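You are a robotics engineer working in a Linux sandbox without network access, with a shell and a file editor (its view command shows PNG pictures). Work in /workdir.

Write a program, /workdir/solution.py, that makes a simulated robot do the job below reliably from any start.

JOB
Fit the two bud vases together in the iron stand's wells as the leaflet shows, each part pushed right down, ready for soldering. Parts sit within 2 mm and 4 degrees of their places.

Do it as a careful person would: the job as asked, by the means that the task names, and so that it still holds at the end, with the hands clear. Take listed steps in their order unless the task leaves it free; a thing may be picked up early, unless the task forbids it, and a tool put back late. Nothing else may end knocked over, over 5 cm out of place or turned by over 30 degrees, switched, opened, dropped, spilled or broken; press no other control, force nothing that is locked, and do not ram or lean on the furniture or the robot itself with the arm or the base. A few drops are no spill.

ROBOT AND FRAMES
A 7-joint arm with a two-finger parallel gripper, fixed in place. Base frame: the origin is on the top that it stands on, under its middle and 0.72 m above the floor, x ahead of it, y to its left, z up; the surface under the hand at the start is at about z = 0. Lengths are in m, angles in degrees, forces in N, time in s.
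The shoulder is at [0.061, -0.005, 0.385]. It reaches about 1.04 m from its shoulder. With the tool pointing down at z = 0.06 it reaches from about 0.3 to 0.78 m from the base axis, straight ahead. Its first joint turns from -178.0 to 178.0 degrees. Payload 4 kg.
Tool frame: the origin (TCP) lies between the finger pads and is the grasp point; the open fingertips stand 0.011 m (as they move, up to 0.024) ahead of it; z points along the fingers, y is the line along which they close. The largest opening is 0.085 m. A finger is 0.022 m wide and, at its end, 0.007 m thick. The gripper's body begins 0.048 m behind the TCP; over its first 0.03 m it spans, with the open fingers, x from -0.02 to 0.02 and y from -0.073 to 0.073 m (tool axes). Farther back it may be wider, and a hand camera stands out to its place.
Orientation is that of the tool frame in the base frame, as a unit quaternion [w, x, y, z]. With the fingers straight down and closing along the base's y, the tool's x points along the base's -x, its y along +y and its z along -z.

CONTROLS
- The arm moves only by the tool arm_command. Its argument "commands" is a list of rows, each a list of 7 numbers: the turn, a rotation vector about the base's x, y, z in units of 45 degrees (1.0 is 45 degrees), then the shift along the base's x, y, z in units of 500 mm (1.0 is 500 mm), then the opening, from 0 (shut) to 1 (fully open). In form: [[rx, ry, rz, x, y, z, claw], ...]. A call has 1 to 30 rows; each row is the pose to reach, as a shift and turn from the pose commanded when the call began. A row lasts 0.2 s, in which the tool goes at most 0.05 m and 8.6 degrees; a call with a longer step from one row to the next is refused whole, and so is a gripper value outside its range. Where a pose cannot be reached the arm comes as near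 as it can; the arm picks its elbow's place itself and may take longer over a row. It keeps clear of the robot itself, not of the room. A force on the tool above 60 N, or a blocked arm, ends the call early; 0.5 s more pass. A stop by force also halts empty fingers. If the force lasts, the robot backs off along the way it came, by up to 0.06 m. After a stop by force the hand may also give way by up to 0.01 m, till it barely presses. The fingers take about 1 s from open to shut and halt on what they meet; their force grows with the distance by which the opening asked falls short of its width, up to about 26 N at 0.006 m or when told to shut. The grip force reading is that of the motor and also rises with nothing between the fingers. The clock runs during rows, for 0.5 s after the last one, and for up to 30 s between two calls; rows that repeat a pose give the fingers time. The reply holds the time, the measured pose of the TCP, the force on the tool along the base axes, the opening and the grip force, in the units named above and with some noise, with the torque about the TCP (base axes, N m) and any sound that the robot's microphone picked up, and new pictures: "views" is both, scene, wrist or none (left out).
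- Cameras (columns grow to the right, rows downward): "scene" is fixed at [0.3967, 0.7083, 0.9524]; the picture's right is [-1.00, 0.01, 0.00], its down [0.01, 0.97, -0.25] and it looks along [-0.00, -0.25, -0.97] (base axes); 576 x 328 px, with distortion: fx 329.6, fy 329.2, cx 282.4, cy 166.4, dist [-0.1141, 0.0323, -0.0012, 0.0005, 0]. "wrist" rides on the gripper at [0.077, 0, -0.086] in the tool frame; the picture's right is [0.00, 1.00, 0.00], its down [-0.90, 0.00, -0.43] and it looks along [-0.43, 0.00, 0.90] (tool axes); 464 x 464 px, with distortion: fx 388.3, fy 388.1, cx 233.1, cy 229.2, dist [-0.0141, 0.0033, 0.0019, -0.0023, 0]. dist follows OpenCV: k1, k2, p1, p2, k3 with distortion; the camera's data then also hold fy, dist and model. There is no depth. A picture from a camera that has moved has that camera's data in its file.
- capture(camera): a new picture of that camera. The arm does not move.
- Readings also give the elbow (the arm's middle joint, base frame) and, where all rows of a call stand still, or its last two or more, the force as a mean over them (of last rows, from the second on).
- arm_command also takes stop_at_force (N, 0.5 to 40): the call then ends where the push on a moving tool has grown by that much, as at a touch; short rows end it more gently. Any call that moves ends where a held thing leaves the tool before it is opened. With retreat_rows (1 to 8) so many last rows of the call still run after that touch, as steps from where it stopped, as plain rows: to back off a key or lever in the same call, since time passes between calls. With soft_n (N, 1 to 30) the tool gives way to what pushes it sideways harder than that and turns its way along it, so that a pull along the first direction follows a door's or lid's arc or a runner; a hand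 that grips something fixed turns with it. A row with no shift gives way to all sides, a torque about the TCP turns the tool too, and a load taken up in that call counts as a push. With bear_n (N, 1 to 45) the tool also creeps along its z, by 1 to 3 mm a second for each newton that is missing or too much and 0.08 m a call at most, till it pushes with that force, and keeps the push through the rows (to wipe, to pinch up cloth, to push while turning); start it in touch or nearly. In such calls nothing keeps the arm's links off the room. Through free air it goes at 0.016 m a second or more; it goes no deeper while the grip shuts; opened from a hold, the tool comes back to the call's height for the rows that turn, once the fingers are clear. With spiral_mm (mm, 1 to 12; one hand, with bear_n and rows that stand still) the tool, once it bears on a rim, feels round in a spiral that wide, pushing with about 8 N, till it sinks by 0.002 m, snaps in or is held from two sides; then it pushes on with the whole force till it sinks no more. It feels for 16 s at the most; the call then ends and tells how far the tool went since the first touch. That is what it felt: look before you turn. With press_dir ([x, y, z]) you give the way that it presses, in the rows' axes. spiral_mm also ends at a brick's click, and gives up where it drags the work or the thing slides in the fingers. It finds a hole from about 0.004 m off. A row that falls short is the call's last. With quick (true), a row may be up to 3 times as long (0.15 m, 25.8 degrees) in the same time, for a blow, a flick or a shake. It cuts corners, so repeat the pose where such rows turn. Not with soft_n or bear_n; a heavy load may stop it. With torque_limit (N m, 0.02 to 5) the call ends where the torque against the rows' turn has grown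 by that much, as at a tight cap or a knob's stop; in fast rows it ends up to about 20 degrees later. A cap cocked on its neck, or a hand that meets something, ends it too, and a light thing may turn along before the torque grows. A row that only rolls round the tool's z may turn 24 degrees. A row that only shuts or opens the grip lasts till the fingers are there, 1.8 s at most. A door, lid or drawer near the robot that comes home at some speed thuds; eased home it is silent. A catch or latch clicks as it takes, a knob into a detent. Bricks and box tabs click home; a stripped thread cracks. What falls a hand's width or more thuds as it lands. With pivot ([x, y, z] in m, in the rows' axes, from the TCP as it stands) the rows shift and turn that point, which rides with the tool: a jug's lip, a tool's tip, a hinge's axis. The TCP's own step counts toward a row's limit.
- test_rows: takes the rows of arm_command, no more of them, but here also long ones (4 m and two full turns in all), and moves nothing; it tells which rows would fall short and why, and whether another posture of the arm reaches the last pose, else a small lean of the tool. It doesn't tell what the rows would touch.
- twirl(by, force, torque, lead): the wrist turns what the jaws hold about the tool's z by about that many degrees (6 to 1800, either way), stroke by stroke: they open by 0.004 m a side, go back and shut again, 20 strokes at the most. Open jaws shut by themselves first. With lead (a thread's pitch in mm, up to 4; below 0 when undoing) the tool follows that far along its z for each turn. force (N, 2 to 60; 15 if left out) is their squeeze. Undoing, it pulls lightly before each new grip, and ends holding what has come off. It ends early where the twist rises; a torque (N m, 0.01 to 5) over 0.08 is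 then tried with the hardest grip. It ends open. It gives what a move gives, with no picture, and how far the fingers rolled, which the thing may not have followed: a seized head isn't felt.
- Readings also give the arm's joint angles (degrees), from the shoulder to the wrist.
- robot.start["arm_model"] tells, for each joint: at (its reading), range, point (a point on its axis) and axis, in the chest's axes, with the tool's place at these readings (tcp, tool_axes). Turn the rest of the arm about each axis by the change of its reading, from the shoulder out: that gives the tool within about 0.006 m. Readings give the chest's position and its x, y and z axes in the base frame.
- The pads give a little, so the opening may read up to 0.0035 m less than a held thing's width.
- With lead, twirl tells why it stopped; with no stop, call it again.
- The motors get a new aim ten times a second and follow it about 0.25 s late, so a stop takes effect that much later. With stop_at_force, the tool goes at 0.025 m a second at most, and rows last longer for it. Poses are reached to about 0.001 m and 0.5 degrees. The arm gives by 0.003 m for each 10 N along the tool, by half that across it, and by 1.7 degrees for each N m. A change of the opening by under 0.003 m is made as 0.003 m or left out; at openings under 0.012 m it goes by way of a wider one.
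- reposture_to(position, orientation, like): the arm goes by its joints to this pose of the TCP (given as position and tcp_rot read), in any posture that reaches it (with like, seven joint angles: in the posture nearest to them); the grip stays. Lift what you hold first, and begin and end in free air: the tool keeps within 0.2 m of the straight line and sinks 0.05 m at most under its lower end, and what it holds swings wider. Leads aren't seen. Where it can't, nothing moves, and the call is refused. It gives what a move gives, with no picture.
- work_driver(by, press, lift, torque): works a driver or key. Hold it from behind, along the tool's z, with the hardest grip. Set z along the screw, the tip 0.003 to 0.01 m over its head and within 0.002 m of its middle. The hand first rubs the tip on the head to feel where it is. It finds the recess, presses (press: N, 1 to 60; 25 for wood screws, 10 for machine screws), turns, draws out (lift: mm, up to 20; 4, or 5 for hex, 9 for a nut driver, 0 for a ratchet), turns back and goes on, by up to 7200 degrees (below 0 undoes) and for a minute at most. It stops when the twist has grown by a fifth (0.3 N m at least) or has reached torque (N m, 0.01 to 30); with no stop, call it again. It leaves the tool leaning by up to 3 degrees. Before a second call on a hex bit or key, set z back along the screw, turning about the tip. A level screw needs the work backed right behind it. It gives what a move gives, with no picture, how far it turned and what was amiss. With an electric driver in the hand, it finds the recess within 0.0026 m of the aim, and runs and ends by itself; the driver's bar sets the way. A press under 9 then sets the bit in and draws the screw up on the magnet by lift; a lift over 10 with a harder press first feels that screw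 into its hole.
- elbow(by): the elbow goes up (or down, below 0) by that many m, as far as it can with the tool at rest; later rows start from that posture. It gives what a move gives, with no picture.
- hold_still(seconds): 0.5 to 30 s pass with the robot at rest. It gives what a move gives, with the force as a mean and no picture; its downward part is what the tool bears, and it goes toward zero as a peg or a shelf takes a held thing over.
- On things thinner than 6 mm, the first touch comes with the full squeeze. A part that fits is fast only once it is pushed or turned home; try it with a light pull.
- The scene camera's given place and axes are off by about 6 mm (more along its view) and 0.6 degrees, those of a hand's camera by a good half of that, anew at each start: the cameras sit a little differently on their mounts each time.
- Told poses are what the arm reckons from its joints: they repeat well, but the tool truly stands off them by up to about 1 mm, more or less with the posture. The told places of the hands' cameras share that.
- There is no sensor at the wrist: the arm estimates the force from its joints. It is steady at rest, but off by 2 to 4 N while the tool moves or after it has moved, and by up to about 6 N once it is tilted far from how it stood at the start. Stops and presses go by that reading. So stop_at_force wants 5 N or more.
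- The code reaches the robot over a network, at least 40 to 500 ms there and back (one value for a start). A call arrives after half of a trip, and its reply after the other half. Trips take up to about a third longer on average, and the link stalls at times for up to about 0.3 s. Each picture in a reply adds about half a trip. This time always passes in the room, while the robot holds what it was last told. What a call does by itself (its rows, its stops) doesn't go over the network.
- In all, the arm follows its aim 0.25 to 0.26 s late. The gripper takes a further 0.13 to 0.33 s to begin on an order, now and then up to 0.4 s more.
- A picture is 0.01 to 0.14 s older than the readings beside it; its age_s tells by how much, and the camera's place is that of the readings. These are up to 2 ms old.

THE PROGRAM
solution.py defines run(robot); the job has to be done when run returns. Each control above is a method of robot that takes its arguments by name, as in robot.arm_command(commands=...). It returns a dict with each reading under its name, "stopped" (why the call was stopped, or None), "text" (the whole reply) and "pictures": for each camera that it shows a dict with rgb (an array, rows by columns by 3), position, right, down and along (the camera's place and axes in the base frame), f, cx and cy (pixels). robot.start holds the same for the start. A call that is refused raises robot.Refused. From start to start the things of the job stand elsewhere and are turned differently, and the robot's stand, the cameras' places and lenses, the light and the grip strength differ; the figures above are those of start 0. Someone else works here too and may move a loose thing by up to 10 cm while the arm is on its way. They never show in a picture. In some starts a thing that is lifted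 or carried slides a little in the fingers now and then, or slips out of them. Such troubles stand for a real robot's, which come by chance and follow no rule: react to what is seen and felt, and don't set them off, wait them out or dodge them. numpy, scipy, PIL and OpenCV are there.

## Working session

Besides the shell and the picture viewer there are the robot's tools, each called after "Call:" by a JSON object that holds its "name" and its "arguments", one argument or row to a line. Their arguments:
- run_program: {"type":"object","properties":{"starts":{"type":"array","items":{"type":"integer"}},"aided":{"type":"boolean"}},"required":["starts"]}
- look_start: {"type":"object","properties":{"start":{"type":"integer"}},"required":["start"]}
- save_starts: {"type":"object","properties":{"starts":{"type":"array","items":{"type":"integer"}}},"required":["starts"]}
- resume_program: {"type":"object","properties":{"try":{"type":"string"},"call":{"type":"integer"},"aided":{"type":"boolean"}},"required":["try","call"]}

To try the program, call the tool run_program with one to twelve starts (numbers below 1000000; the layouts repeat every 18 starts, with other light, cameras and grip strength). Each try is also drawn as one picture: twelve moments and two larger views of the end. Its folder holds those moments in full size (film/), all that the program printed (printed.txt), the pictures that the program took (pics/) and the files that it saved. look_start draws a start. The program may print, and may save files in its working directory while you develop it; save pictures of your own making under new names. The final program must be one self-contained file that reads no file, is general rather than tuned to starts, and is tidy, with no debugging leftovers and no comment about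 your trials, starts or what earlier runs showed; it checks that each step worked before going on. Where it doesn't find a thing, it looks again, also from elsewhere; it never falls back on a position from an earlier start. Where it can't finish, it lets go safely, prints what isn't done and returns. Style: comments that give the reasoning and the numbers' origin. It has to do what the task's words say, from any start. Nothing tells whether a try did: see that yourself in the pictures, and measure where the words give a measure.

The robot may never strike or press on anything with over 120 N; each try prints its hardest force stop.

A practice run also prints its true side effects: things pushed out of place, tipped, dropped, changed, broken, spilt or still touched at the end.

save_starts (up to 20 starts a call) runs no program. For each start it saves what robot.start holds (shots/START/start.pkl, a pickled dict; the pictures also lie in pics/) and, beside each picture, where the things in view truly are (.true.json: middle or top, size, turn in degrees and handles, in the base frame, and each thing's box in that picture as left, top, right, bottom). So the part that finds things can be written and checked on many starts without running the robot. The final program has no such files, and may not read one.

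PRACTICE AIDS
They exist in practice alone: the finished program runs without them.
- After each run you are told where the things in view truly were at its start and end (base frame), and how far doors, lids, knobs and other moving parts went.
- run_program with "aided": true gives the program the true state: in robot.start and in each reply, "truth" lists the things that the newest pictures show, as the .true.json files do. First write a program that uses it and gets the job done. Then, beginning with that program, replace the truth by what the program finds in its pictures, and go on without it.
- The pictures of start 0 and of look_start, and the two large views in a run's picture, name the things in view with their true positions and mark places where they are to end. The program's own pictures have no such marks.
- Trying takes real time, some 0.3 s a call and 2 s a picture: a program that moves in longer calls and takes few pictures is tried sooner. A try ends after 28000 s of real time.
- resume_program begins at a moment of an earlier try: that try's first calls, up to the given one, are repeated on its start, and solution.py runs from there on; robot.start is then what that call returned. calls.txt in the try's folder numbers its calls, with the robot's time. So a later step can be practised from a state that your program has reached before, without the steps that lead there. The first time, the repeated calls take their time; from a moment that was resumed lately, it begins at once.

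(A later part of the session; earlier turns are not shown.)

```bash
cd /workdir && cat src/p7_job.py; cat tmp/build.py tmp/wrap.py
```

```text
# ---------------------------------------------------------------- the job

SURVEY_HEIGHT = 0.30    # the fingers then pass over finished vases and the leaflet
SEATED = 4 * MM         # a part that has caught on a rim stays 6 mm or more above its seat
PATIENCE = 6            # setbacks in a row before giving up

# Along the board, turn and height of the hand: with the stand at both sides of the picture, and
# close up with the hand turned as it is for fitting.
CALIBRATION_VIEWS = ((-0.13, 0, SURVEY_HEIGHT), (0.13, 0, SURVEY_HEIGHT),
                     (0.02, -90, 0.17), (0, 0, 0.17), (-0.02, 90, 0.17))


class Fitter:
    def __init__(self, robot):
        self.robot, self.arm = robot, Arm(robot)
        self.bench = None
        self.held = None            # the part in the fingers, in the tool frame
        self.surveyed = False       # whether nothing has been handled since the last survey
        self.suspect = None         # the vase whose top part may not be where it should

    # ------------------------------------------------ getting about

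    def body(self, opening):
        """The hand and what it holds, as points in the tool frame."""
        if self.held:
            return np.vstack([hand_points(self.held.kind.width), self.held.rings[::4].reshape(-1, 3)])
        return np.vstack([hand_points(opening), hand_points(self.arm.opening)])

    def travel(self, goal, opening=FULL_OPENING):
        """Go straight up, across above everything, and down toward the goal as far as the air
        is free. An empty hand takes the given opening on the way."""
        arm, relief, body = self.arm, Relief(self.bench), self.body(opening)
        poses = [arm.pose] + arm.pose.path(arm.pose.route(goal), 0.02, 6)
        needed = np.array([max(relief.clear_height(pose, body), pose.place[2]) for pose in poses])
        # Be up at each height 25 mm before it is needed, and stay there as long after.
        places = np.array([pose.place[:2] for pose in poses])
        apart = np.linalg.norm(places[:, None] - places, axis=-1)
        heights = (needed - 2 * np.maximum(apart - 0.025, 0)).max(1)
        if arm.pose.place[2] < heights[0] - 5 * MM:
            arm.go(arm.pose.at_height(heights[0]), step=0.025)
        if not self.held:
            arm.opening = opening
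        arm.go(*map(Pose.at_height, poses[1:], heights[1:]), goal.at_height(needed[-1]))

    def first_in_reach(self, options, pose_of):
        """The first option whose pose the arm can come down to, or None."""
        return next((option for option in options[:30] if self.arm.reaches(pose_of(option))), None)

    def look_from(self, pose, opening=FULL_OPENING):
        """Take the empty hand there, or as near as it reaches, and take a picture."""
        self.travel(pose.drawn_in(), opening)
        if self.arm.contorted:
            self.travel(Pose(self.bench.middle, self.bench.outward).at_height(0.42))
            self.arm.untangle()
            self.travel(pose.drawn_in(), opening)
        return self.arm.look()

    def look_at(self, place, turn_by, height):
        """A picture of a place with the open hand out of the way, from a side given by the turn."""
        yaw = self.bench.outward + turn_by
        # The camera looks back toward the fingers, so a high hand has to stand farther out.
        out = 0.3 * (height - 0.17) * heading(yaw)
        return self.look_from(Pose(place + out, yaw).at_height(height))

    # ------------------------------------------------ finding things

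    def find_bench(self):
        """Find the stand roughly in the scene picture, then exactly with the wrist camera."""
        picture, ruled_out = self.robot.start['pictures']['scene'], []
        for _ in range(4):
            middle, direction = find_board(picture, ruled_out)
            self.bench = Bench(Stand(np.append(middle[:2], STAND_TOP), direction))
            view = self.look_at(middle, 0, SURVEY_HEIGHT + 0.03)
            stand = find_stand(view, self.bench.stand, 0.06)
            if view.agreement(stand)[0] > PLAUSIBLE:
                self.bench = Bench(stand)
                views = [view] + [self.look_at(self.bench.to_base([u, 0, 0]), by, height)
                                  for u, by, height in CALIBRATION_VIEWS]
                stand = calibrate(views, self.bench.stand)
                if np.mean([view.agreement(stand)[0] for view in views]) > PLAUSIBLE:
                    self.bench = Bench(stand)
                    return
            ruled_out.append(middle)
            picture = self.robot.capture(camera='scene')['pictures']['scene']
        self.bench = None
        raise Setback('the stand was not found')

    def survey(self, least_rounds):
        """Find all the loose parts: from above the board first, and as long as any is missing,
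        from other sides and over the table round it."""
        bench, views = self.bench, []
        rounds = ([(-0.16, 0, 0), (0, 0, 0), (0.16, 0, 0)],         # along, outward, turn
                  [(0.17, 0, 70), (0.03, 0, -70), (-0.03, 0, 70), (-0.17, 0, -70)],
                  [(-0.28, 0.06, -30), (-0.1, 0.13, 0), (0.1, 0.13, 0), (0.28, 0.06, 30)])
        for done, stations in enumerate(rounds, 1):
            new = [self.look_at(bench.to_base([u, v, 0]), by, SURVEY_HEIGHT) for u, v, by in stations]
            if not views:
                self.check_stand(new)
            views += new
            if take_stock(bench, views, new) and done >= least_rounds:
                break
        self.surveyed = True

    def check_stand(self, views):
        """If the stand has been moved, find it again; the vases go with it."""
        bench, old, view = self.bench, self.bench.stand, views[1]
        found = find_stand(view, old, 0.12)
        if view.agreement(found)[0] > view.agreement(old)[0] + 0.15:
            bench.stand = new = refine(views, found, sliding(found))
            rotation = new.frame.T @ old.frame
            for vase in bench.vases.values():
                vase[:] = [part.moved(rotation, new.middle - rotation @ old.middle) for part in vase]

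    def confirm(self, part, view):
        """Find a loose part in a fresh picture, and bring its pose up to date."""
        bench, others = self.bench, self.bench.others(part)
        seen = locate([view], part, others)
        if likeness([view], seen, others) < PLAUSIBLE:
            bench.refuted.append(part)
            raise Setback(f'a {part.kind.name} is not where it was')
        bench.loose[bench.loose.index(part)] = seen
        return seen

    def check_neighbours(self, view, part):
        """A part that has gone from its place may now be in the hand's way."""
        for other in self.bench.loose:
            rest = self.bench.others(other)
            if other is not part and view.agreement(other, rest)[1] > 0.8:
                if likeness([view], locate([view], other, rest, 4 * MM), rest) < PLAUSIBLE - 0.05:
                    raise Setback(f'a {other.kind.name} has been moved')

    def inspect(self, side):
        """See that a vase's top part is in its place, if need be from several sides. If it is
        not, it counts as a loose part again."""
        vase, well = self.bench.vases[side], self.bench.stand.well(side)
        others = self.bench.others(vase[-1])
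        for turn_by in (-90 * side, 0, 90 * side):
            view = self.look_from(Pose(well, self.bench.outward + turn_by).at_height(vase[-1].top + 0.07))
            seen = locate([view], vase[-1], others, 3 * MM)
            if likeness([view], seen, others) > PLAUSIBLE \
                    and np.linalg.norm((seen.base - well)[:2]) < 3.5 * MM:
                vase[-1] = replace(seen, base=(seen.base + vase[-1].base) / 2)
                return
        raise Setback(f'a {vase.pop().kind.name} is not in its place')

    # ------------------------------------------------ handling parts

    def plan_grip(self, part):
        return self.first_in_reach(grips(self.bench, part), lambda grip: grip.pose(part))

    def pick(self, kind):
        """Take a loose part of that kind; the one nearest the stand, while the vases are low."""
        arm, bench = self.arm, self.bench
        parts = [part for part in bench.loose if part.kind is kind]
        for part in sorted(parts, key=lambda part: np.linalg.norm(part.middle - bench.middle)):
            grip = self.plan_grip(part)
            if grip:
                break
        else:
            raise Setback(f'no {kind.name} was found that the hand can get at')

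        view = self.look_from(Pose(part.middle, grip.yaw).at_height(part.top + 0.09), grip.opening)
        part = self.confirm(part, view)
        if not self.surveyed:
            self.check_neighbours(view, part)
        self.surveyed = False
        grip = self.plan_grip(part) or grip
        self.travel(grip.pose(part), grip.opening)
        arm.go(grip.pose(part).shifted(0.045 * UP), step=0.02)
        part = self.confirm(part, arm.look())
        if arm.feel(grip.pose(part).shifted(0.03 * UP)) or arm.feel(grip.pose(part)):
            raise Setback(f'the hand met something on its way down to a {kind.name}')
        part = self.confirm(part, arm.look())
        arm.feel(grip.pose(part))

        # The pads give by up to 3.5 mm.
        if abs(arm.set_fingers(0) - 2 * kind.radius(grip.height) + MM) > 4 * MM:
            arm.set_fingers(grip.opening)
            bench.refuted.append(part)
            raise Setback(f'the fingers did not close on a {kind.name}')
        bench.loose.remove(part)
        view = arm.look()
        self.hold(view, locate([view], part, bench.others(), 3 * MM))
        arm.go(arm.pose.shifted(0.02 * UP), step=0.01)
        return grip

    def hold(self, view, part):
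        self.held = part.moved(view.tool.T, -view.tool.T @ view.tcp)

    def holding(self):
        return self.held is not None and self.arm.reply['width'] > 6 * MM

    def follow(self):
        """See how the part sits in the fingers now; returns it in the base frame, and the view."""
        view = self.arm.look()
        if not self.holding():
            raise Setback(f'a {self.held.kind.name} slipped out of the fingers')
        part = follow_in_hand(view, self.held.moved(view.tool, view.tcp))
        self.hold(view, part)
        return part, view

    def bring(self, side):
        """Bring the held part upright over a vase, a little aside so that the camera sees past it.
        Returns the yaw and the opening to fit it with, and where to aim its base."""
        for _ in range(3):
            seating = self.first_in_reach(seatings(self.bench, self.held, side), lambda s: s[0])
            if not seating:
                raise Setback(f'a {self.held.kind.name} cannot be fitted as it is held')
            pose, opening = seating
            rise = self.bench.summit(side) + 0.06 - self.bench.seat(side)[2]
            self.travel(pose.shifted(rise * UP - 0.035 * heading(pose.yaw)))
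            part, view = self.follow()
            if part.lean < 10:
                return pose.yaw, opening, self.aim(view, part, side)
        raise Setback(f'a {part.kind.name} swings in the fingers')

    def aim(self, view, part, side):
        """Each joint has about a millimetre of play, which would add up if each part were centred
        on the last. So aim at the well's axis, as far as the play on the joint below allows."""
        bench, seat = self.bench, self.bench.seat(side)
        spigots = [below for below in bench.vases[side] if below.kind is not BEAD]
        thing = spigots[-1] if spigots else bench.stand
        others = bench.others(thing) + [part]
        seen = refine([view], thing, sliding(thing), others, (4, 3, 2, 1.5))
        agreed, in_sight = view.agreement(seen, others)
        if in_sight < 0.3:
            seen = thing
        elif agreed < PLAUSIBLE - 0.05:
            self.suspect = side
            raise Setback('the vase is not as it was left')
        joint = (seen.base + thing.base) / 2 if spigots else (seen.well(side) + seat) / 2
        off = (joint - seat) * [1, 1, 0]
        return seat + off * (1 - 0.8 * MM / max(np.linalg.norm(off), 0.8 * MM))

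    def fit(self, side):
        """Put the held part on a vase, push it right down and let go."""
        arm, kind = self.arm, self.held.kind
        yaw, opening, seat = self.bring(side)
        hover = np.append(seat[:2], self.bench.summit(side) + 0.015)
        arm.go(erecting(self.held, hover, yaw).at_height(arm.pose.place[2]))

        def gap():
            return arm.measured().carry(self.held.base)[2] - seat[2]

        for force in (10, 14, 18):
            for _ in range(3):
                arm.feel(erecting(self.held, hover, yaw))
                part, _ = self.follow()
                if part.lean < 2.5 and np.linalg.norm(part.base - hover) < 4 * MM:
                    break
            lined_up = arm.pose.shifted(hover - part.base)
            arm.feel(lined_up.shifted(-0.011 * UP))
            arm.feel(lined_up.shifted(seat - hover - 5 * MM * UP), force=6, step=1.5 * MM)
            if gap() > SEATED:
                arm.spiral(force)
            if gap() < SEATED:
                # The arm is a spring of 2 N a millimetre: this pushes with 8 N more, then eases.
                touching = arm.pose
                arm.run(touching.path([touching.shifted(-4 * MM * UP)], 2 * MM, 7))
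                arm.run(arm.pose.path([touching], 2 * MM, 7))
                part, _ = self.follow()             # in case only the fingers went down
                if abs(part.base[2] - seat[2]) < SEATED:
                    self.let_go(opening)
                    self.bench.vases[side].append(Part(kind, seat, UP))
                    self.inspect(side)
                    return
        self.suspect = side
        raise Setback(f'a {kind.name} would not go down')

    def let_go(self, opening):
        self.held = None
        if self.arm.set_fingers(opening) < opening - 4 * MM:
            self.arm.set_fingers(opening)
        self.arm.go(self.arm.pose.shifted(0.04 * UP), step=0.015)

    def set_down(self):
        """Put the held part down on the board, to be taken afresh."""
        arm = self.arm
        opening = min(arm.reply['width'] + 0.015, FULL_OPENING)
        hand = open_hand(opening, arm.reply['width'])
        pose = self.first_in_reach(lay_downs(self.bench, self.held, hand, arm.pose.place), lambda p: p)
        if not pose:
            raise Setback('there is no free spot to put a part down')
        self.travel(pose)
        arm.feel(pose.shifted(-3 * MM * UP), force=6, step=3 * MM)
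        self.let_go(opening)

    def free_hand(self):
        if self.holding():
            self.set_down()
        self.held = None

    # ------------------------------------------------ the whole

    def recover(self, setbacks):
        """Free the hand and find out how things stand; more thoroughly after more setbacks."""
        self.free_hand()
        if not self.bench:
            self.find_bench()
        self.survey(least_rounds=setbacks)
        side, self.suspect = self.suspect, None
        if side and self.bench.vases[side]:
            self.inspect(side)

    def build(self):
        """Work through the leaflet's steps. After a setback, look round and go on from there."""
        setbacks, progress, settled = Counter(), 0, False
        while True:
            try:
                if not settled:
                    self.recover(setbacks[progress])
                    settled = True
                vases = self.bench.vases
                side = min(SIDES, key=lambda side: len(vases[side]))
                if len(vases[side]) == len(STEPS):
                    for side in SIDES:
                        self.inspect(side)
                    return
                grip = self.pick(STEPS[len(vases[side])])
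                if grip.height != self.held.kind.grip:
                    raise Setback(f'a {self.held.kind.name} has to be stood up first')
                self.fit(side)
            except Setback as setback:
                print(f'Setback: {setback}.')
                settled, progress = False, len(self.bench.built) if self.bench else 0
                setbacks[progress] += 1
                if setbacks[progress] > PATIENCE:
                    return

    def finish(self):
        """Take the empty hand clear, and tell what is not done."""
        if not self.bench:
            print('Not done: the stand was not found, and no part was touched.')
            return
        try:
            self.free_hand()
            self.travel(Pose(self.bench.to_base([0, 0.1, SURVEY_HEIGHT + 0.03]), self.bench.outward))
        except Setback as setback:
            print(f'The hand could not be taken clear: {setback}.')
        left = ', '.join(f'{n} x {kind.name}' for kind, n in self.bench.left_to_fit().items())
        print(f'Not done: still to be fitted are {left}.' if left else 'Both vases are fitted.')


def run(robot):
    fitter = Fitter(robot)
    fitter.build()
    fitter.finish()
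import glob,sys
s=''.join(open(f).read() for f in sorted(glob.glob('/workdir/src/p[0-9]*.py')))
for extra in sys.argv[1:]: s+=open('/workdir/tmp/'+extra+'.py').read()
compile(s,'solution.py','exec'); open('/workdir/solution.py','w').write(s); print(len(s.splitlines()),'lines')


# ======== development wrapper
import pickle as _pk, time as _time, traceback as _tb, builtins as _bi
np.set_printoptions(suppress=True,linewidth=200,precision=1)
_f=open('dbg.txt','w'); _LOG=[]; _S={}
_NAME={'vase foot':'foot','brass bead':'bead','engraved belly':'belly','vase shoulder':'shoulder','vase neck':'neck','flared mouth':'mouth'}
def _p(*a): _bi.print('%6.1f #%d'%(_S['fit'].arm.reply['time_s'],_S.get('calls',0)),*a,file=_f,flush=True)
def print(*a): _p('PRINT',*a); _bi.print(*a)
def _true(part,reply=None):
    reply=reply or _S['fit'].arm.reply
    c=[t for t in reply.get('truth',[]) if _NAME.get(t['name'])==part.kind.name]
    if not c: return None
    return min(c,key=lambda t:np.linalg.norm(t['centre']-part.middle))
def _err(part,view=None):
    t=_true(part)
    if not t: return ''
    e=part.middle-t['centre']
    if t['tilt']<5: e[2]=part.bottom-t['foot_top_z'][0]
    y=np.radians(_S['fit'].arm.pose.yaw); e=turn([0,0,-y])@e
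    return 'err %s tilt %d'%(e*1e3,t['tilt'])
def _log(tag,**kw):
    L=dict(_S['fit'].arm.reply); L['pictures']={k:{**v,'rgb':None} for k,v in L['pictures'].items()}
    f=_S['fit']; b=f.bench
    ser=lambda p:(p.kind.name,p.base,p.axis)
    _LOG.append((tag,L,dict(mount=(f.arm.mount.place,f.arm.mount.axes),held=f.held and ser(f.held),stand=b and (b.stand.middle,b.stand.axis),
        loose=b and [ser(p) for p in b.loose],vases=b and {s:[ser(p) for p in v] for s,v in b.vases.items()},stack=[x.name for x in _tb.extract_stack()[-8:-2]],**kw)))
def _wrap(owner,name,after):
    old=getattr(owner,name) if isinstance(owner,type) else globals()[name]
    def new(*a,**k):
        t=_time.process_time(); r=old(*a,**k); after(r,_time.process_time()-t,*a,**k); return r
    if isinstance(owner,type): setattr(owner,name,new)
    else: globals()[name]=new
def _a_run(r,dt,arm,poses,**o):
    L=arm.reply; e=(np.array(L['position'])-poses[-1].place)*1e3
    if 'sound' in L: _p('  ! sound',L['sound'])
    if r and not ('as much as' in r and o.get('stop_at_force')==6): _p('  ! stopped',r[:70],e,L['force'],o)
    elif not r and abs(e).max()>3 and len(poses)>3: _p('  ! short',e,L['text'][:200].replace('\n',' '))
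    if o.get('stop_at_force')==6 and _S['fit'].held: _p('  touch',bool(r),'base z %.1f'%(arm.measured().carry(_S['fit'].held.base)[2]*1e3),L['force'])
_wrap(Arm,'run',_a_run)
_wrap(Arm,'look',lambda r,dt,a:_log('look'))
_wrap(Arm,'reaches',lambda r,dt,a,g: r or _p('  unreachable',g.place*1e3,round(g.yaw),round(g.tilt)))
_wrap(Arm,'untangle',lambda r,dt,a:_p('  ! untangle',a.reply['joint angles']))
_wrap(Arm,'spiral',lambda r,dt,a,f:_p('  ! SPIRAL',f,'base z %.1f'%(a.measured().carry(_S['fit'].held.base)[2]*1e3)))
_wrap(Arm,'set_fingers',lambda r,dt,a,o: o==0 and _p('  width',r,a.reply['grasp_force']))
_wrap(None,'calibrate',lambda r,dt,V,s:_p('calibrate',r.middle*1e3,'%.2f'%bearing(r.axis),[round(float(v.agreement(r)[0]),2) for v in V],[t['centre'] for t in _S['fit'].arm.reply.get('truth',[]) if 'stand' in t['name']]))
_wrap(None,'take_stock',lambda r,dt,b,V,N:_p('stock',r,'%.0fs'%dt,' | '.join('%s %.2f %s%s'%(p.kind.name[:3],likeness(V,p,b.built),np.round(b.to_board(p.middle)*1e3).astype(int),' lean %d'%p.lean if p.lean>1 else '') for p in b.loose)))
_wrap(Fitter,'plan_grip',lambda g,dt,f,p:_p('== %s'%p.kind.name,np.round(f.bench.to_board(p.middle)*1e3),'lean %d'%p.lean,g and 'h %.0f yaw %.0f tilt %d open %.0f crowd %.1f'%(g.height*1e3,g.yaw-f.bench.outward,g.tilt,g.opening*1e3,Relief(f.bench).crowding(g.pose(p).carry(open_hand(g.opening,2*p.kind.radius(g.height)))))))
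_wrap(Fitter,'confirm',lambda r,dt,f,p,v:_p('  confirm moved',(r.base-p.base)*1e3,'like %.2f'%likeness([v],r,f.bench.others(r)),_err(r)))
_wrap(Fitter,'hold',lambda r,dt,f,v,p:_p('  held',f.held.at(p.kind.grip)*1e3,'lean %.1f'%p.lean,'like %.2f'%likeness([v],p),_err(p),'z %.1f'%(p.base[2]*1e3),'F',f.arm.reply['force']))
_wrap(Fitter,'aim',lambda r,dt,f,v,p,s:_p('  aim',s,(r-f.bench.seat(s))*1e3,'seat z %.1f'%(r[2]*1e3),'yaw %.0f tilt %.1f roll %.1f'%(f.arm.pose.yaw-f.bench.outward,f.arm.pose.tilt,f.arm.pose.roll)))
def _a_inspect(r,dt,f,s):
    p=f.bench.vases[s][-1]; t=_true(p); st=[x for x in f.arm.reply.get('truth',[]) if 'stand' in x['name']]
    _p('  done',p.kind.name,s,'est off',(p.base-f.bench.stand.well(s))[:2]*1e3,'like %.2f'%likeness([View(f.arm.reply,f.arm.mount)],p,f.bench.others(p)),
       t and ('true off',(t['centre']-f.bench.stand.well(s))[:2]*1e3,'z',t['foot_top_z'][0],'tilt',t['tilt']),st and (st[0]['centre']-f.bench.stand.middle)[:2]*1e3)
_wrap(Fitter,'inspect',_a_inspect)
_wrap(Fitter,'set_down',lambda r,dt,f:_p('  ! set down',f.arm.pose.place*1e3,round(f.arm.pose.yaw),round(f.arm.pose.tilt)))
class _Robot:
    def __init__(s,r): s.r=r; s.start=r.start; s.Refused=r.Refused
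    def __getattr__(s,n):
        def call(**k):
            _S['calls']=_S.get('calls',0)+1; return getattr(s.r,n)(**k)
        return call
def run(robot):
    _S['fit']=f=Fitter(_Robot(robot))
    try:
        globals().get('_before',lambda f:None)(f)
        f.build(); f.finish()
    except Exception:
        _p(_tb.format_exc()); raise
    finally:
        _p('cpu %.0f'%_time.process_time()); _pk.dump(_LOG,open('log.pkl','wb'))
```

```bash
cd /workdir && cat tmp/dev.py tmp/u5.py tmp/u4.py tmp/u1.py; ls runs; ls runs/012_start1 | head -30
```

```text
import sys,glob,pickle,json,os,time
import numpy as np, cv2
np.set_printoptions(suppress=True,linewidth=200,precision=3)
for f in sorted(glob.glob('/workdir/src/p[0-9]*.py')): exec(compile(open(f).read(),f,'exec'))
NAME={'vase foot':'FOOT','brass bead':'BEAD','engraved belly':'BELLY','vase shoulder':'SHOULDER','vase neck':'NECK','flared mouth':'MOUTH'}
def loadrun(d):
    s=int(d.split('start')[1]); L=pickle.load(open(d+'/log.pkl','rb'))
    start=pickle.load(open(f'/workdir/shots/{s}/start.pkl','rb')) if os.path.exists(f'/workdir/shots/{s}/start.pkl') else None
    files=[f for f in sorted(glob.glob(d+'/pics/*_wrist.png'),key=lambda f:int(os.path.basename(f).split('_')[0])) if '000_' not in f]
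    out=[]
    for (t,l),f in zip([(t,l) for t,l in L if 'wrist' in l['pictures']],files):
        l['pictures']['wrist']['rgb']=cv2.imread(f)[:,:,::-1].copy(); out.append((t,l))
    return start,out
def truth(l):
    return [(Part(globals()[NAME[t['name']]],np.r_[t['centre'][:2],t['foot_top_z'][0]],UP),t['tilt']) for t in l['truth'] if t['name'] in NAME]
def overlay(view,things,others=(),sc=3,pad=12,gamma=.7,size=None):
    P=np.vstack([view.outline(t,others,step=2)[0] for t in things]); uv=view.project(P)
    if not len(uv): uv=np.zeros((1,2))
    im=cv2.resize((255*(view.picture['rgb'][:,:,::-1]/255.)**gamma).astype(np.uint8),None,fx=sc,fy=sc,interpolation=cv2.INTER_CUBIC)
    for p in uv: cv2.circle(im,(int(round((p[0]+.5)*sc-.5)),int(round((p[1]+.5)*sc-.5))),1 if sc>2 else 0,(0,255,0),-1)
    lo=np.maximum(uv.min(0)-pad,0).astype(int)*sc; hi=(uv.max(0)+pad).astype(int)*sc
    im=im[lo[1]:hi[1],lo[0]:hi[0]]
    if size: f=size/max(im.shape[:2]); im=cv2.resize(im,None,fx=f,fy=f,interpolation=cv2.INTER_AREA)
    return im
def montage(ims,cols,out='/workdir/tmp/m.png'):
    h=max(i.shape[0] for i in ims); w=max(i.shape[1] for i in ims)
    M=np.zeros(((len(ims)+cols-1)//cols*h,cols*w,3),np.uint8)
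    for k,i in enumerate(ims): M[k//cols*h:k//cols*h+i.shape[0],k%cols*w:k%cols*w+i.shape[1]]=i
    cv2.imwrite(out,M)
RUNS=['/workdir/runs/006_start2']+[f'/workdir/runs/007_start{s}' for s in (0,1,3,4,5,6,7,8,9,10)]
def loadcal(d):
    start,L=loadrun(d); m=Mount(start); c=pickle.load(open('/workdir/tmp/cal.pkl','rb'))[d]; m.place,m.axes=c[:2]
    return L,m,Bench(Stand(*c[2:]))
KN={k.name:k for k in STEPS}
def loadnew(d):
    """list of (reply, state, view) of a run made with the wrapper"""
    L=pickle.load(open(d+'/log.pkl','rb'))
    files=[f for f in sorted(glob.glob(d+'/pics/*_wrist.png'),key=lambda f:int(os.path.basename(f).split('_')[0])) if not os.path.basename(f).startswith('000_')]
    out=[]
    assert len(files)==len(L),(len(files),len(L))
    return [(l,s,f) for (t,l,s),f in zip(L,files)]
def mkview(item,mount=None):
    l,s,f=item; l['pictures']['wrist']['rgb']=cv2.imread(f)[:,:,::-1].copy()
    m=Mount(l)
    m.told_axes=TOLD.get(os.path.dirname(f),m.told_axes)
    m.place,m.axes=mount or s['mount']
    return View(l,m)
TOLD={}
def mkpart(t): return Part(KN[t[0]],t[1],t[2])
def mkbench(s):
    b=Bench(Stand(*s['stand'])); b.loose=[mkpart(t) for t in s['loose']]; b.vases={k:[mkpart(t) for t in v] for k,v in s['vases'].items()}; return b
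exec(open('/workdir/tmp/dev.py').read())
def layout(s):
    T=[]
    for c in ('scene','wrist'):
        for t in json.load(open(f'/workdir/shots/{s}/pics/000_{c}.true.json'))['things']:
            if not any(t['name']==u['name'] and t['centre']==u['centre'] for u in T): T.append(t)
    st=[t for t in T if 'stand' in t['name']]
    start=pickle.load(open(f'/workdir/shots/{s}/start.pkl','rb'))
    mid,d=find_board(start['pictures']['scene'],[])
    a=round(bearing(d)/45)*45
    if st: mid=np.array(st[0]['centre'])
    b=Bench(Stand(np.append(mid[:2],STAND_TOP),heading(a)))
    b.loose=[Part(globals()[NAME[t['name']]],np.r_[t['centre'][:2],t['foot_top_z'][0]],UP) for t in T if t['name'] in NAME]
    return b,bool(st)
if __name__=='__main__':
  for s in range(int(sys.argv[1]),int(sys.argv[2])):
    b,st=layout(s); print('start',s,st,len(b.loose),b.middle,b.outward)
    for kind in STEPS:
        for side in SIDES:
            parts=sorted([p for p in b.loose if p.kind is kind],key=lambda p:np.linalg.norm(p.middle-b.middle))
            for p in parts:
                g=grips(b,p)
                if not g: print('   NONE',kind.name,b.to_board(p.middle)*1e3); continue
                g=g[0]; c=Relief(b).crowding(g.pose(p).carry(open_hand(g.opening,2*kind.radius(g.height))))
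                if g.tilt or c>6: print('   ',kind.name,np.round(b.to_board(p.middle)*1e3),'yaw',g.yaw-b.outward,'tilt',g.tilt,'open %.0f'%(g.opening*1e3),'crowd',c)
                b.loose.remove(p); break
            b.vases[side].append(Part(kind,b.seat(side),UP))
exec(open('/workdir/tmp/dev.py').read())
ims=[]
for d in (RUNS[2],RUNS[5]):
    L,m,b=loadcal(d)
    for t,l in L:
        if t not in('resurvey','lost'): continue
        v=View(l,m); T=[x for x in l['truth'] if 'belly' in x['name']]; t0=time.time()
        hits=search([v],resting(BELLY,BELLY.leans),b.tiles(TILE/2,BOARD_TOP),10)
        print(d[-8:],t,[(x['centre'],x['tilt']) for x in T],'%.0fs'%(time.time()-t0))
        Q=[locate([v],h) for h in hits]
        for h,q in zip(hits,Q): print('   %.2f'%scan(v,h,sliding(h),np.zeros((1,3)),2)[0],q.middle,round(q.lean),round(likeness([v],q),2))
        ims.append(overlay(v,[max(Q,key=lambda q:likeness([v],q))],size=400,pad=30))
L,m,b=loadcal(RUNS[10]); V=[View(l,m) for t,l in L[:3]]
p=locate(V,Part(BELLY,b.to_base([.256,-.076,.012]),UP))
ims+=[overlay(V[k],[p],size=400,pad=30) for k in (0,2)]
montage(ims,3)
exec(open('/workdir/tmp/dev.py').read())
cal={}
for d in RUNS[int(sys.argv[1]):int(sys.argv[2])]:
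    start,L=loadrun(d); m=Mount(start); V=[View(l,m) for t,l in L[:6]]; t0=time.time()
    mid,dirn=find_board(start['pictures']['scene'],[])
    b=Bench(Stand(np.append(mid[:2],STAND_TOP),dirn)); st=find_stand(V[0],b.stand,.06); a0=V[0].agreement(st)
    st=calibrate(V,Bench(st).stand); b=Bench(st)
    T=[t for t in L[0][1]['truth'] if 'stand' in t['name']][0]
    print(d[-8:],'out %.1f'%b.outward,np.round(a0,2),(st.middle[:2]-T['centre'][:2])*1e3,np.round([v.agreement(st)[0] for v in V],2),'%.1fs'%(time.time()-t0)); t0=time.time()
    ok=take_stock(b,V[:3],V[:3]); TT=[x for t,l in L[:3] for x in truth(l)]
    out=[]
    for p in b.loose:
        q=min((q for q,_ in TT),key=lambda q:np.linalg.norm(q.base-p.base))
        out.append('%s%s %.2f %.1f'%(p.kind.name[:3],'' if q.kind is p.kind and p.lean<1 else '!!!'+q.kind.name+str(b.to_board(p.base))+str(p.lean),likeness(V[:3],p),np.linalg.norm(q.base-p.base)*1e3))
    print('  ',ok,len(b.loose),' | '.join(out),'%.1fs'%(time.time()-t0)); t0=time.time()
    cal[d]=(m,b)
    for q,_ in TT:
        if not any(np.linalg.norm(q.base-p.base)<.008 for p in b.loose): print('   MISSED',q.kind.name,b.to_board(q.base),[round(likeness([v],locate(V[:3],q)),2) for v in V[:3]])
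    continue
    r=Relief(b); print('   relief %.2f'%(time.time()-t0),r.layers.dtype); t0=time.time()
    g=grips(b,b.loose[0]); print('   grips %.2f'%(time.time()-t0),len(g),g[0])
002_start1
003_start13
004_start13
005_start13
006_start2
006_start8
007_start0
007_start1
007_start10
007_start3
007_start4
007_start5
007_start6
007_start7
007_start8
007_start9
008_start5
009_start2
010_start0
010_start2
010_start5
011_start5
012_start0
012_start1
012_start11
012_start13
012_start14
012_start15
012_start16
012_start17
012_start3
012_start4
012_start5
012_start8
013_start15
014_start0
calls.txt
dbg.txt
film
film.png
log.pkl
pics
printed.txt
solution.py
```

```bash
cd /workdir && grep -E '!|==|PRINT|stock|unreach' runs/012_start1/dbg.txt | cut -c1-330 | tail -40; sed -n 1,5p runs/012_start1/calls.txt; wc -l runs/012_start1/calls.txt; ls runs/012_start1/film
```

```text
 176.9 #100 stock True 29s bea 0.84 [207 -90  17] | mou 0.78 [214 104  26] | mou 0.74 [-208   67   26] | bea 0.70 [-202  -38   17] | bel 0.69 [-38 103  55] | bea 0.68 [-176    5   17] | sho 0.67 [-122  -84   36] | sho 0.67 [ 135 -105   36] | bel 0.71 [-16 -55  34] lean 77 | bea 0.57 [-36 -84  17] | nec 0.75 [74 94 34] | nec 0.72
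 176.9 #100 == bead [-36. -84.  17.] lean 0 None
 176.9 #101 == bead [-176.    5.   17.] lean 0 h 5 yaw 0 tilt 0 open 46 crowd 2.5
 213.8 #104 == bead [-175.    5.   17.] lean 0 h 5 yaw 0 tilt 0 open 46 crowd 2.5
 253.0 #131 == bead [-36. -84.  17.] lean 0 None
 253.0 #132 == bead [-202.  -38.   17.] lean 0 h 5 yaw 0 tilt 0 open 46 crowd 2.5
 259.1 #135 == bead [-201.  -38.   17.] lean 0 h 5 yaw 0 tilt 0 open 46 crowd 2.5
 299.2 #162 == belly [-16. -55.  34.] lean 77 None
 299.2 #163 == belly [-38. 103.  55.] lean 0 h 71 yaw 0 tilt 0 open 72 crowd 2.5
 306.1 #167 == belly [-38. 103.  55.] lean 0 h 71 yaw 50 tilt 0 open 72 crowd 2.5
 347.9 #194 == belly [-16. -55.  34.] lean 77 None
 347.9 #194 PRINT Setback: no belly was found that the hand can get at.
 361.3 #201 stock True 1s bea 0.84 [207 -90  17] | mou 0.78 [214 104  26] | mou 0.71 [-208   67   26] | sho 0.70 [ 135 -105   36] | sho 0.66 [-122  -84   36] | bel 0.72 [-16 -55  34] lean 77 | bea 0.58 [-36 -83  17] | nec 0.77 [74 94 34] | nec 0.73 [-235  -92   34]
 361.3 #201 == belly [-16. -55.  34.] lean 77 None
 361.3 #201 PRINT Setback: no belly was found that the hand can get at.
 376.2 #207 stock True 1s bea 0.83 [207 -90  17] | mou 0.79 [214 104  26] | mou 0.73 [-208   67   26] | sho 0.68 [ 135 -105   36] | sho 0.65 [-122  -84   36] | bel 0.72 [-16 -55  34] lean 77 | bea 0.58 [-36 -83  17] | nec 0.76 [74 94 34] | nec 0.73 [-235  -92   34]
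 405.0 #218 stock True 1s bea 0.79 [207 -90  17] | mou 0.78 [-208   67   26] | mou 0.77 [214 104  26] | sho 0.72 [ 135 -105   36] | sho 0.71 [-122  -84   36] | bel 0.74 [-16 -55  34] lean 77 | bea 0.64 [-36 -83  17] | nec 0.80 [74 94 35] | nec 0.72 [-235  -92   34]
 405.0 #218 == belly [-16. -55.  34.] lean 77 None
 405.0 #218 PRINT Setback: no belly was found that the hand can get at.
 418.2 #224 stock True 1s bea 0.83 [207 -90  17] | mou 0.77 [214 104  26] | mou 0.73 [-208   67   26] | sho 0.68 [ 135 -105   36] | sho 0.64 [-122  -84   36] | bel 0.70 [-16 -55  34] lean 77 | bea 0.58 [-35 -83  17] | nec 0.74 [74 94 35] | nec 0.71 [-235  -92   34]
 446.8 #235 stock True 1s mou 0.79 [-208   67   26] | bea 0.78 [207 -90  17] | mou 0.77 [214 104  26] | sho 0.71 [ 135 -105   36] | sho 0.69 [-122  -84   36] | bel 0.74 [-16 -55  34] lean 77 | bea 0.64 [-35 -83  17] | nec 0.79 [74 94 35] | nec 0.72 [-235  -92   34]
 463.8 #243 stock True 2s mou 0.80 [-208   67   26] | bea 0.77 [207 -90  17] | mou 0.76 [214 104  26] | sho 0.70 [ 135 -105   36] | sho 0.69 [-122  -84   36] | bel 0.72 [-16 -55  34] lean 77 | bea 0.63 [-35 -83  17] | nec 0.77 [74 94 35] | nec 0.73 [-235  -92   34]
 463.8 #243 == belly [-16. -55.  34.] lean 77 None
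 463.8 #243 PRINT Setback: no belly was found that the hand can get at.
 479.8 #249 stock True 1s bea 0.84 [207 -90  17] | mou 0.77 [214 104  26] | mou 0.72 [-208   67   26] | sho 0.69 [-122  -84   36] | sho 0.66 [ 135 -105   36] | bel 0.72 [-16 -55  35] lean 77 | bea 0.57 [-35 -83  17] | nec 0.73 [74 94 35] | nec 0.72 [-235  -92   34]
 508.9 #260 stock True 1s bea 0.78 [207 -90  17] | mou 0.78 [-208   67   26] | mou 0.77 [214 104  26] | sho 0.71 [-122  -84   36] | sho 0.68 [ 135 -105   36] | bel 0.75 [-16 -55  34] lean 77 | bea 0.62 [-35 -84  17] | nec 0.78 [74 94 35] | nec 0.72 [-235  -92   34]
 525.8 #268 stock True 2s mou 0.79 [-208   67   26] | bea 0.78 [207 -90  17] | mou 0.78 [214 104  26] | sho 0.72 [-122  -84   36] | sho 0.69 [ 135 -105   36] | bel 0.73 [-16 -55  34] lean 77 | bea 0.62 [-35 -84  17] | nec 0.76 [74 94 35] | nec 0.72 [-235  -92   34]
 525.8 #268 == belly [-16. -55.  34.] lean 77 None
 525.8 #268 PRINT Setback: no belly was found that the hand can get at.
 541.7 #274 stock True 1s bea 0.84 [207 -90  17] | mou 0.77 [214 104  26] | mou 0.74 [-208   67   26] | sho 0.70 [ 135 -105   36] | bel 0.73 [-16 -55  34] lean 77 | sho 0.64 [-122  -84   36] | bea 0.59 [-36 -83  17] | nec 0.79 [74 94 35] | nec 0.72 [-235  -92   34]
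 570.6 #285 stock True 1s mou 0.80 [-208   67   26] | bea 0.79 [207 -90  17] | mou 0.76 [214 104  26] | sho 0.70 [ 135 -105   36] | sho 0.70 [-122  -84   36] | bel 0.75 [-16 -55  34] lean 77 | bea 0.63 [-35 -84  17] | nec 0.80 [74 94 35] | nec 0.72 [-235  -92   34]
 587.5 #293 stock True 2s mou 0.81 [-208   67   26] | bea 0.79 [207 -90  17] | mou 0.75 [214 104  26] | sho 0.70 [ 135 -105   36] | sho 0.69 [-122  -84   36] | bel 0.73 [-16 -55  34] lean 77 | bea 0.62 [-35 -84  17] | nec 0.77 [74 94 35] | nec 0.71 [-235  -92   34]
 587.5 #293 == belly [-16. -55.  34.] lean 77 None
 587.5 #293 PRINT Setback: no belly was found that the hand can get at.
 603.1 #299 stock True 1s bea 0.82 [207 -90  17] | mou 0.79 [214 104  26] | mou 0.73 [-208   67   26] | sho 0.68 [ 135 -105   36] | bel 0.73 [-16 -55  34] lean 77 | sho 0.63 [-122  -84   36] | bea 0.58 [-35 -83  17] | nec 0.78 [74 94 35] | nec 0.73 [-235  -92   34]
 631.9 #310 stock True 1s mou 0.79 [-208   67   26] | bea 0.78 [207 -90  17] | mou 0.76 [214 104  26] | sho 0.71 [ 135 -105   36] | sho 0.70 [-122  -84   36] | bel 0.75 [-16 -55  34] lean 77 | bea 0.63 [-35 -83  17] | nec 0.80 [74 94 35] | nec 0.72 [-235  -92   34]
 649.1 #318 stock True 2s bea 0.78 [207 -90  17] | mou 0.78 [-208   67   26] | mou 0.75 [214 104  26] | sho 0.70 [-122  -84   36] | sho 0.70 [ 135 -105   36] | bel 0.73 [-16 -55  34] lean 77 | bea 0.62 [-35 -84  17] | nec 0.78 [74 94 35] | nec 0.72 [-235  -92   34]
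 649.1 #318 == belly [-16. -55.  34.] lean 77 None
 649.1 #318 PRINT Setback: no belly was found that the hand can get at.
 655.2 #319 PRINT Not done: still to be fitted are 2 x shoulder, 2 x bead, 2 x neck, 2 x mouth, 1 x belly.
1 5.9 s arm_command
2 6.8 s arm_command
3 7.7 s arm_command
4 10.6 s arm_command
5 11.3 s arm_command
319 runs/012_start1/calls.txt
00_0s.png
01_26s.png
02_55s.png
03_85s.png
04_111s.png
05_141s.png
06_207s.png
07_258s.png
08_322s.png
09_425s.png
10_533s.png
11_655s.png
```

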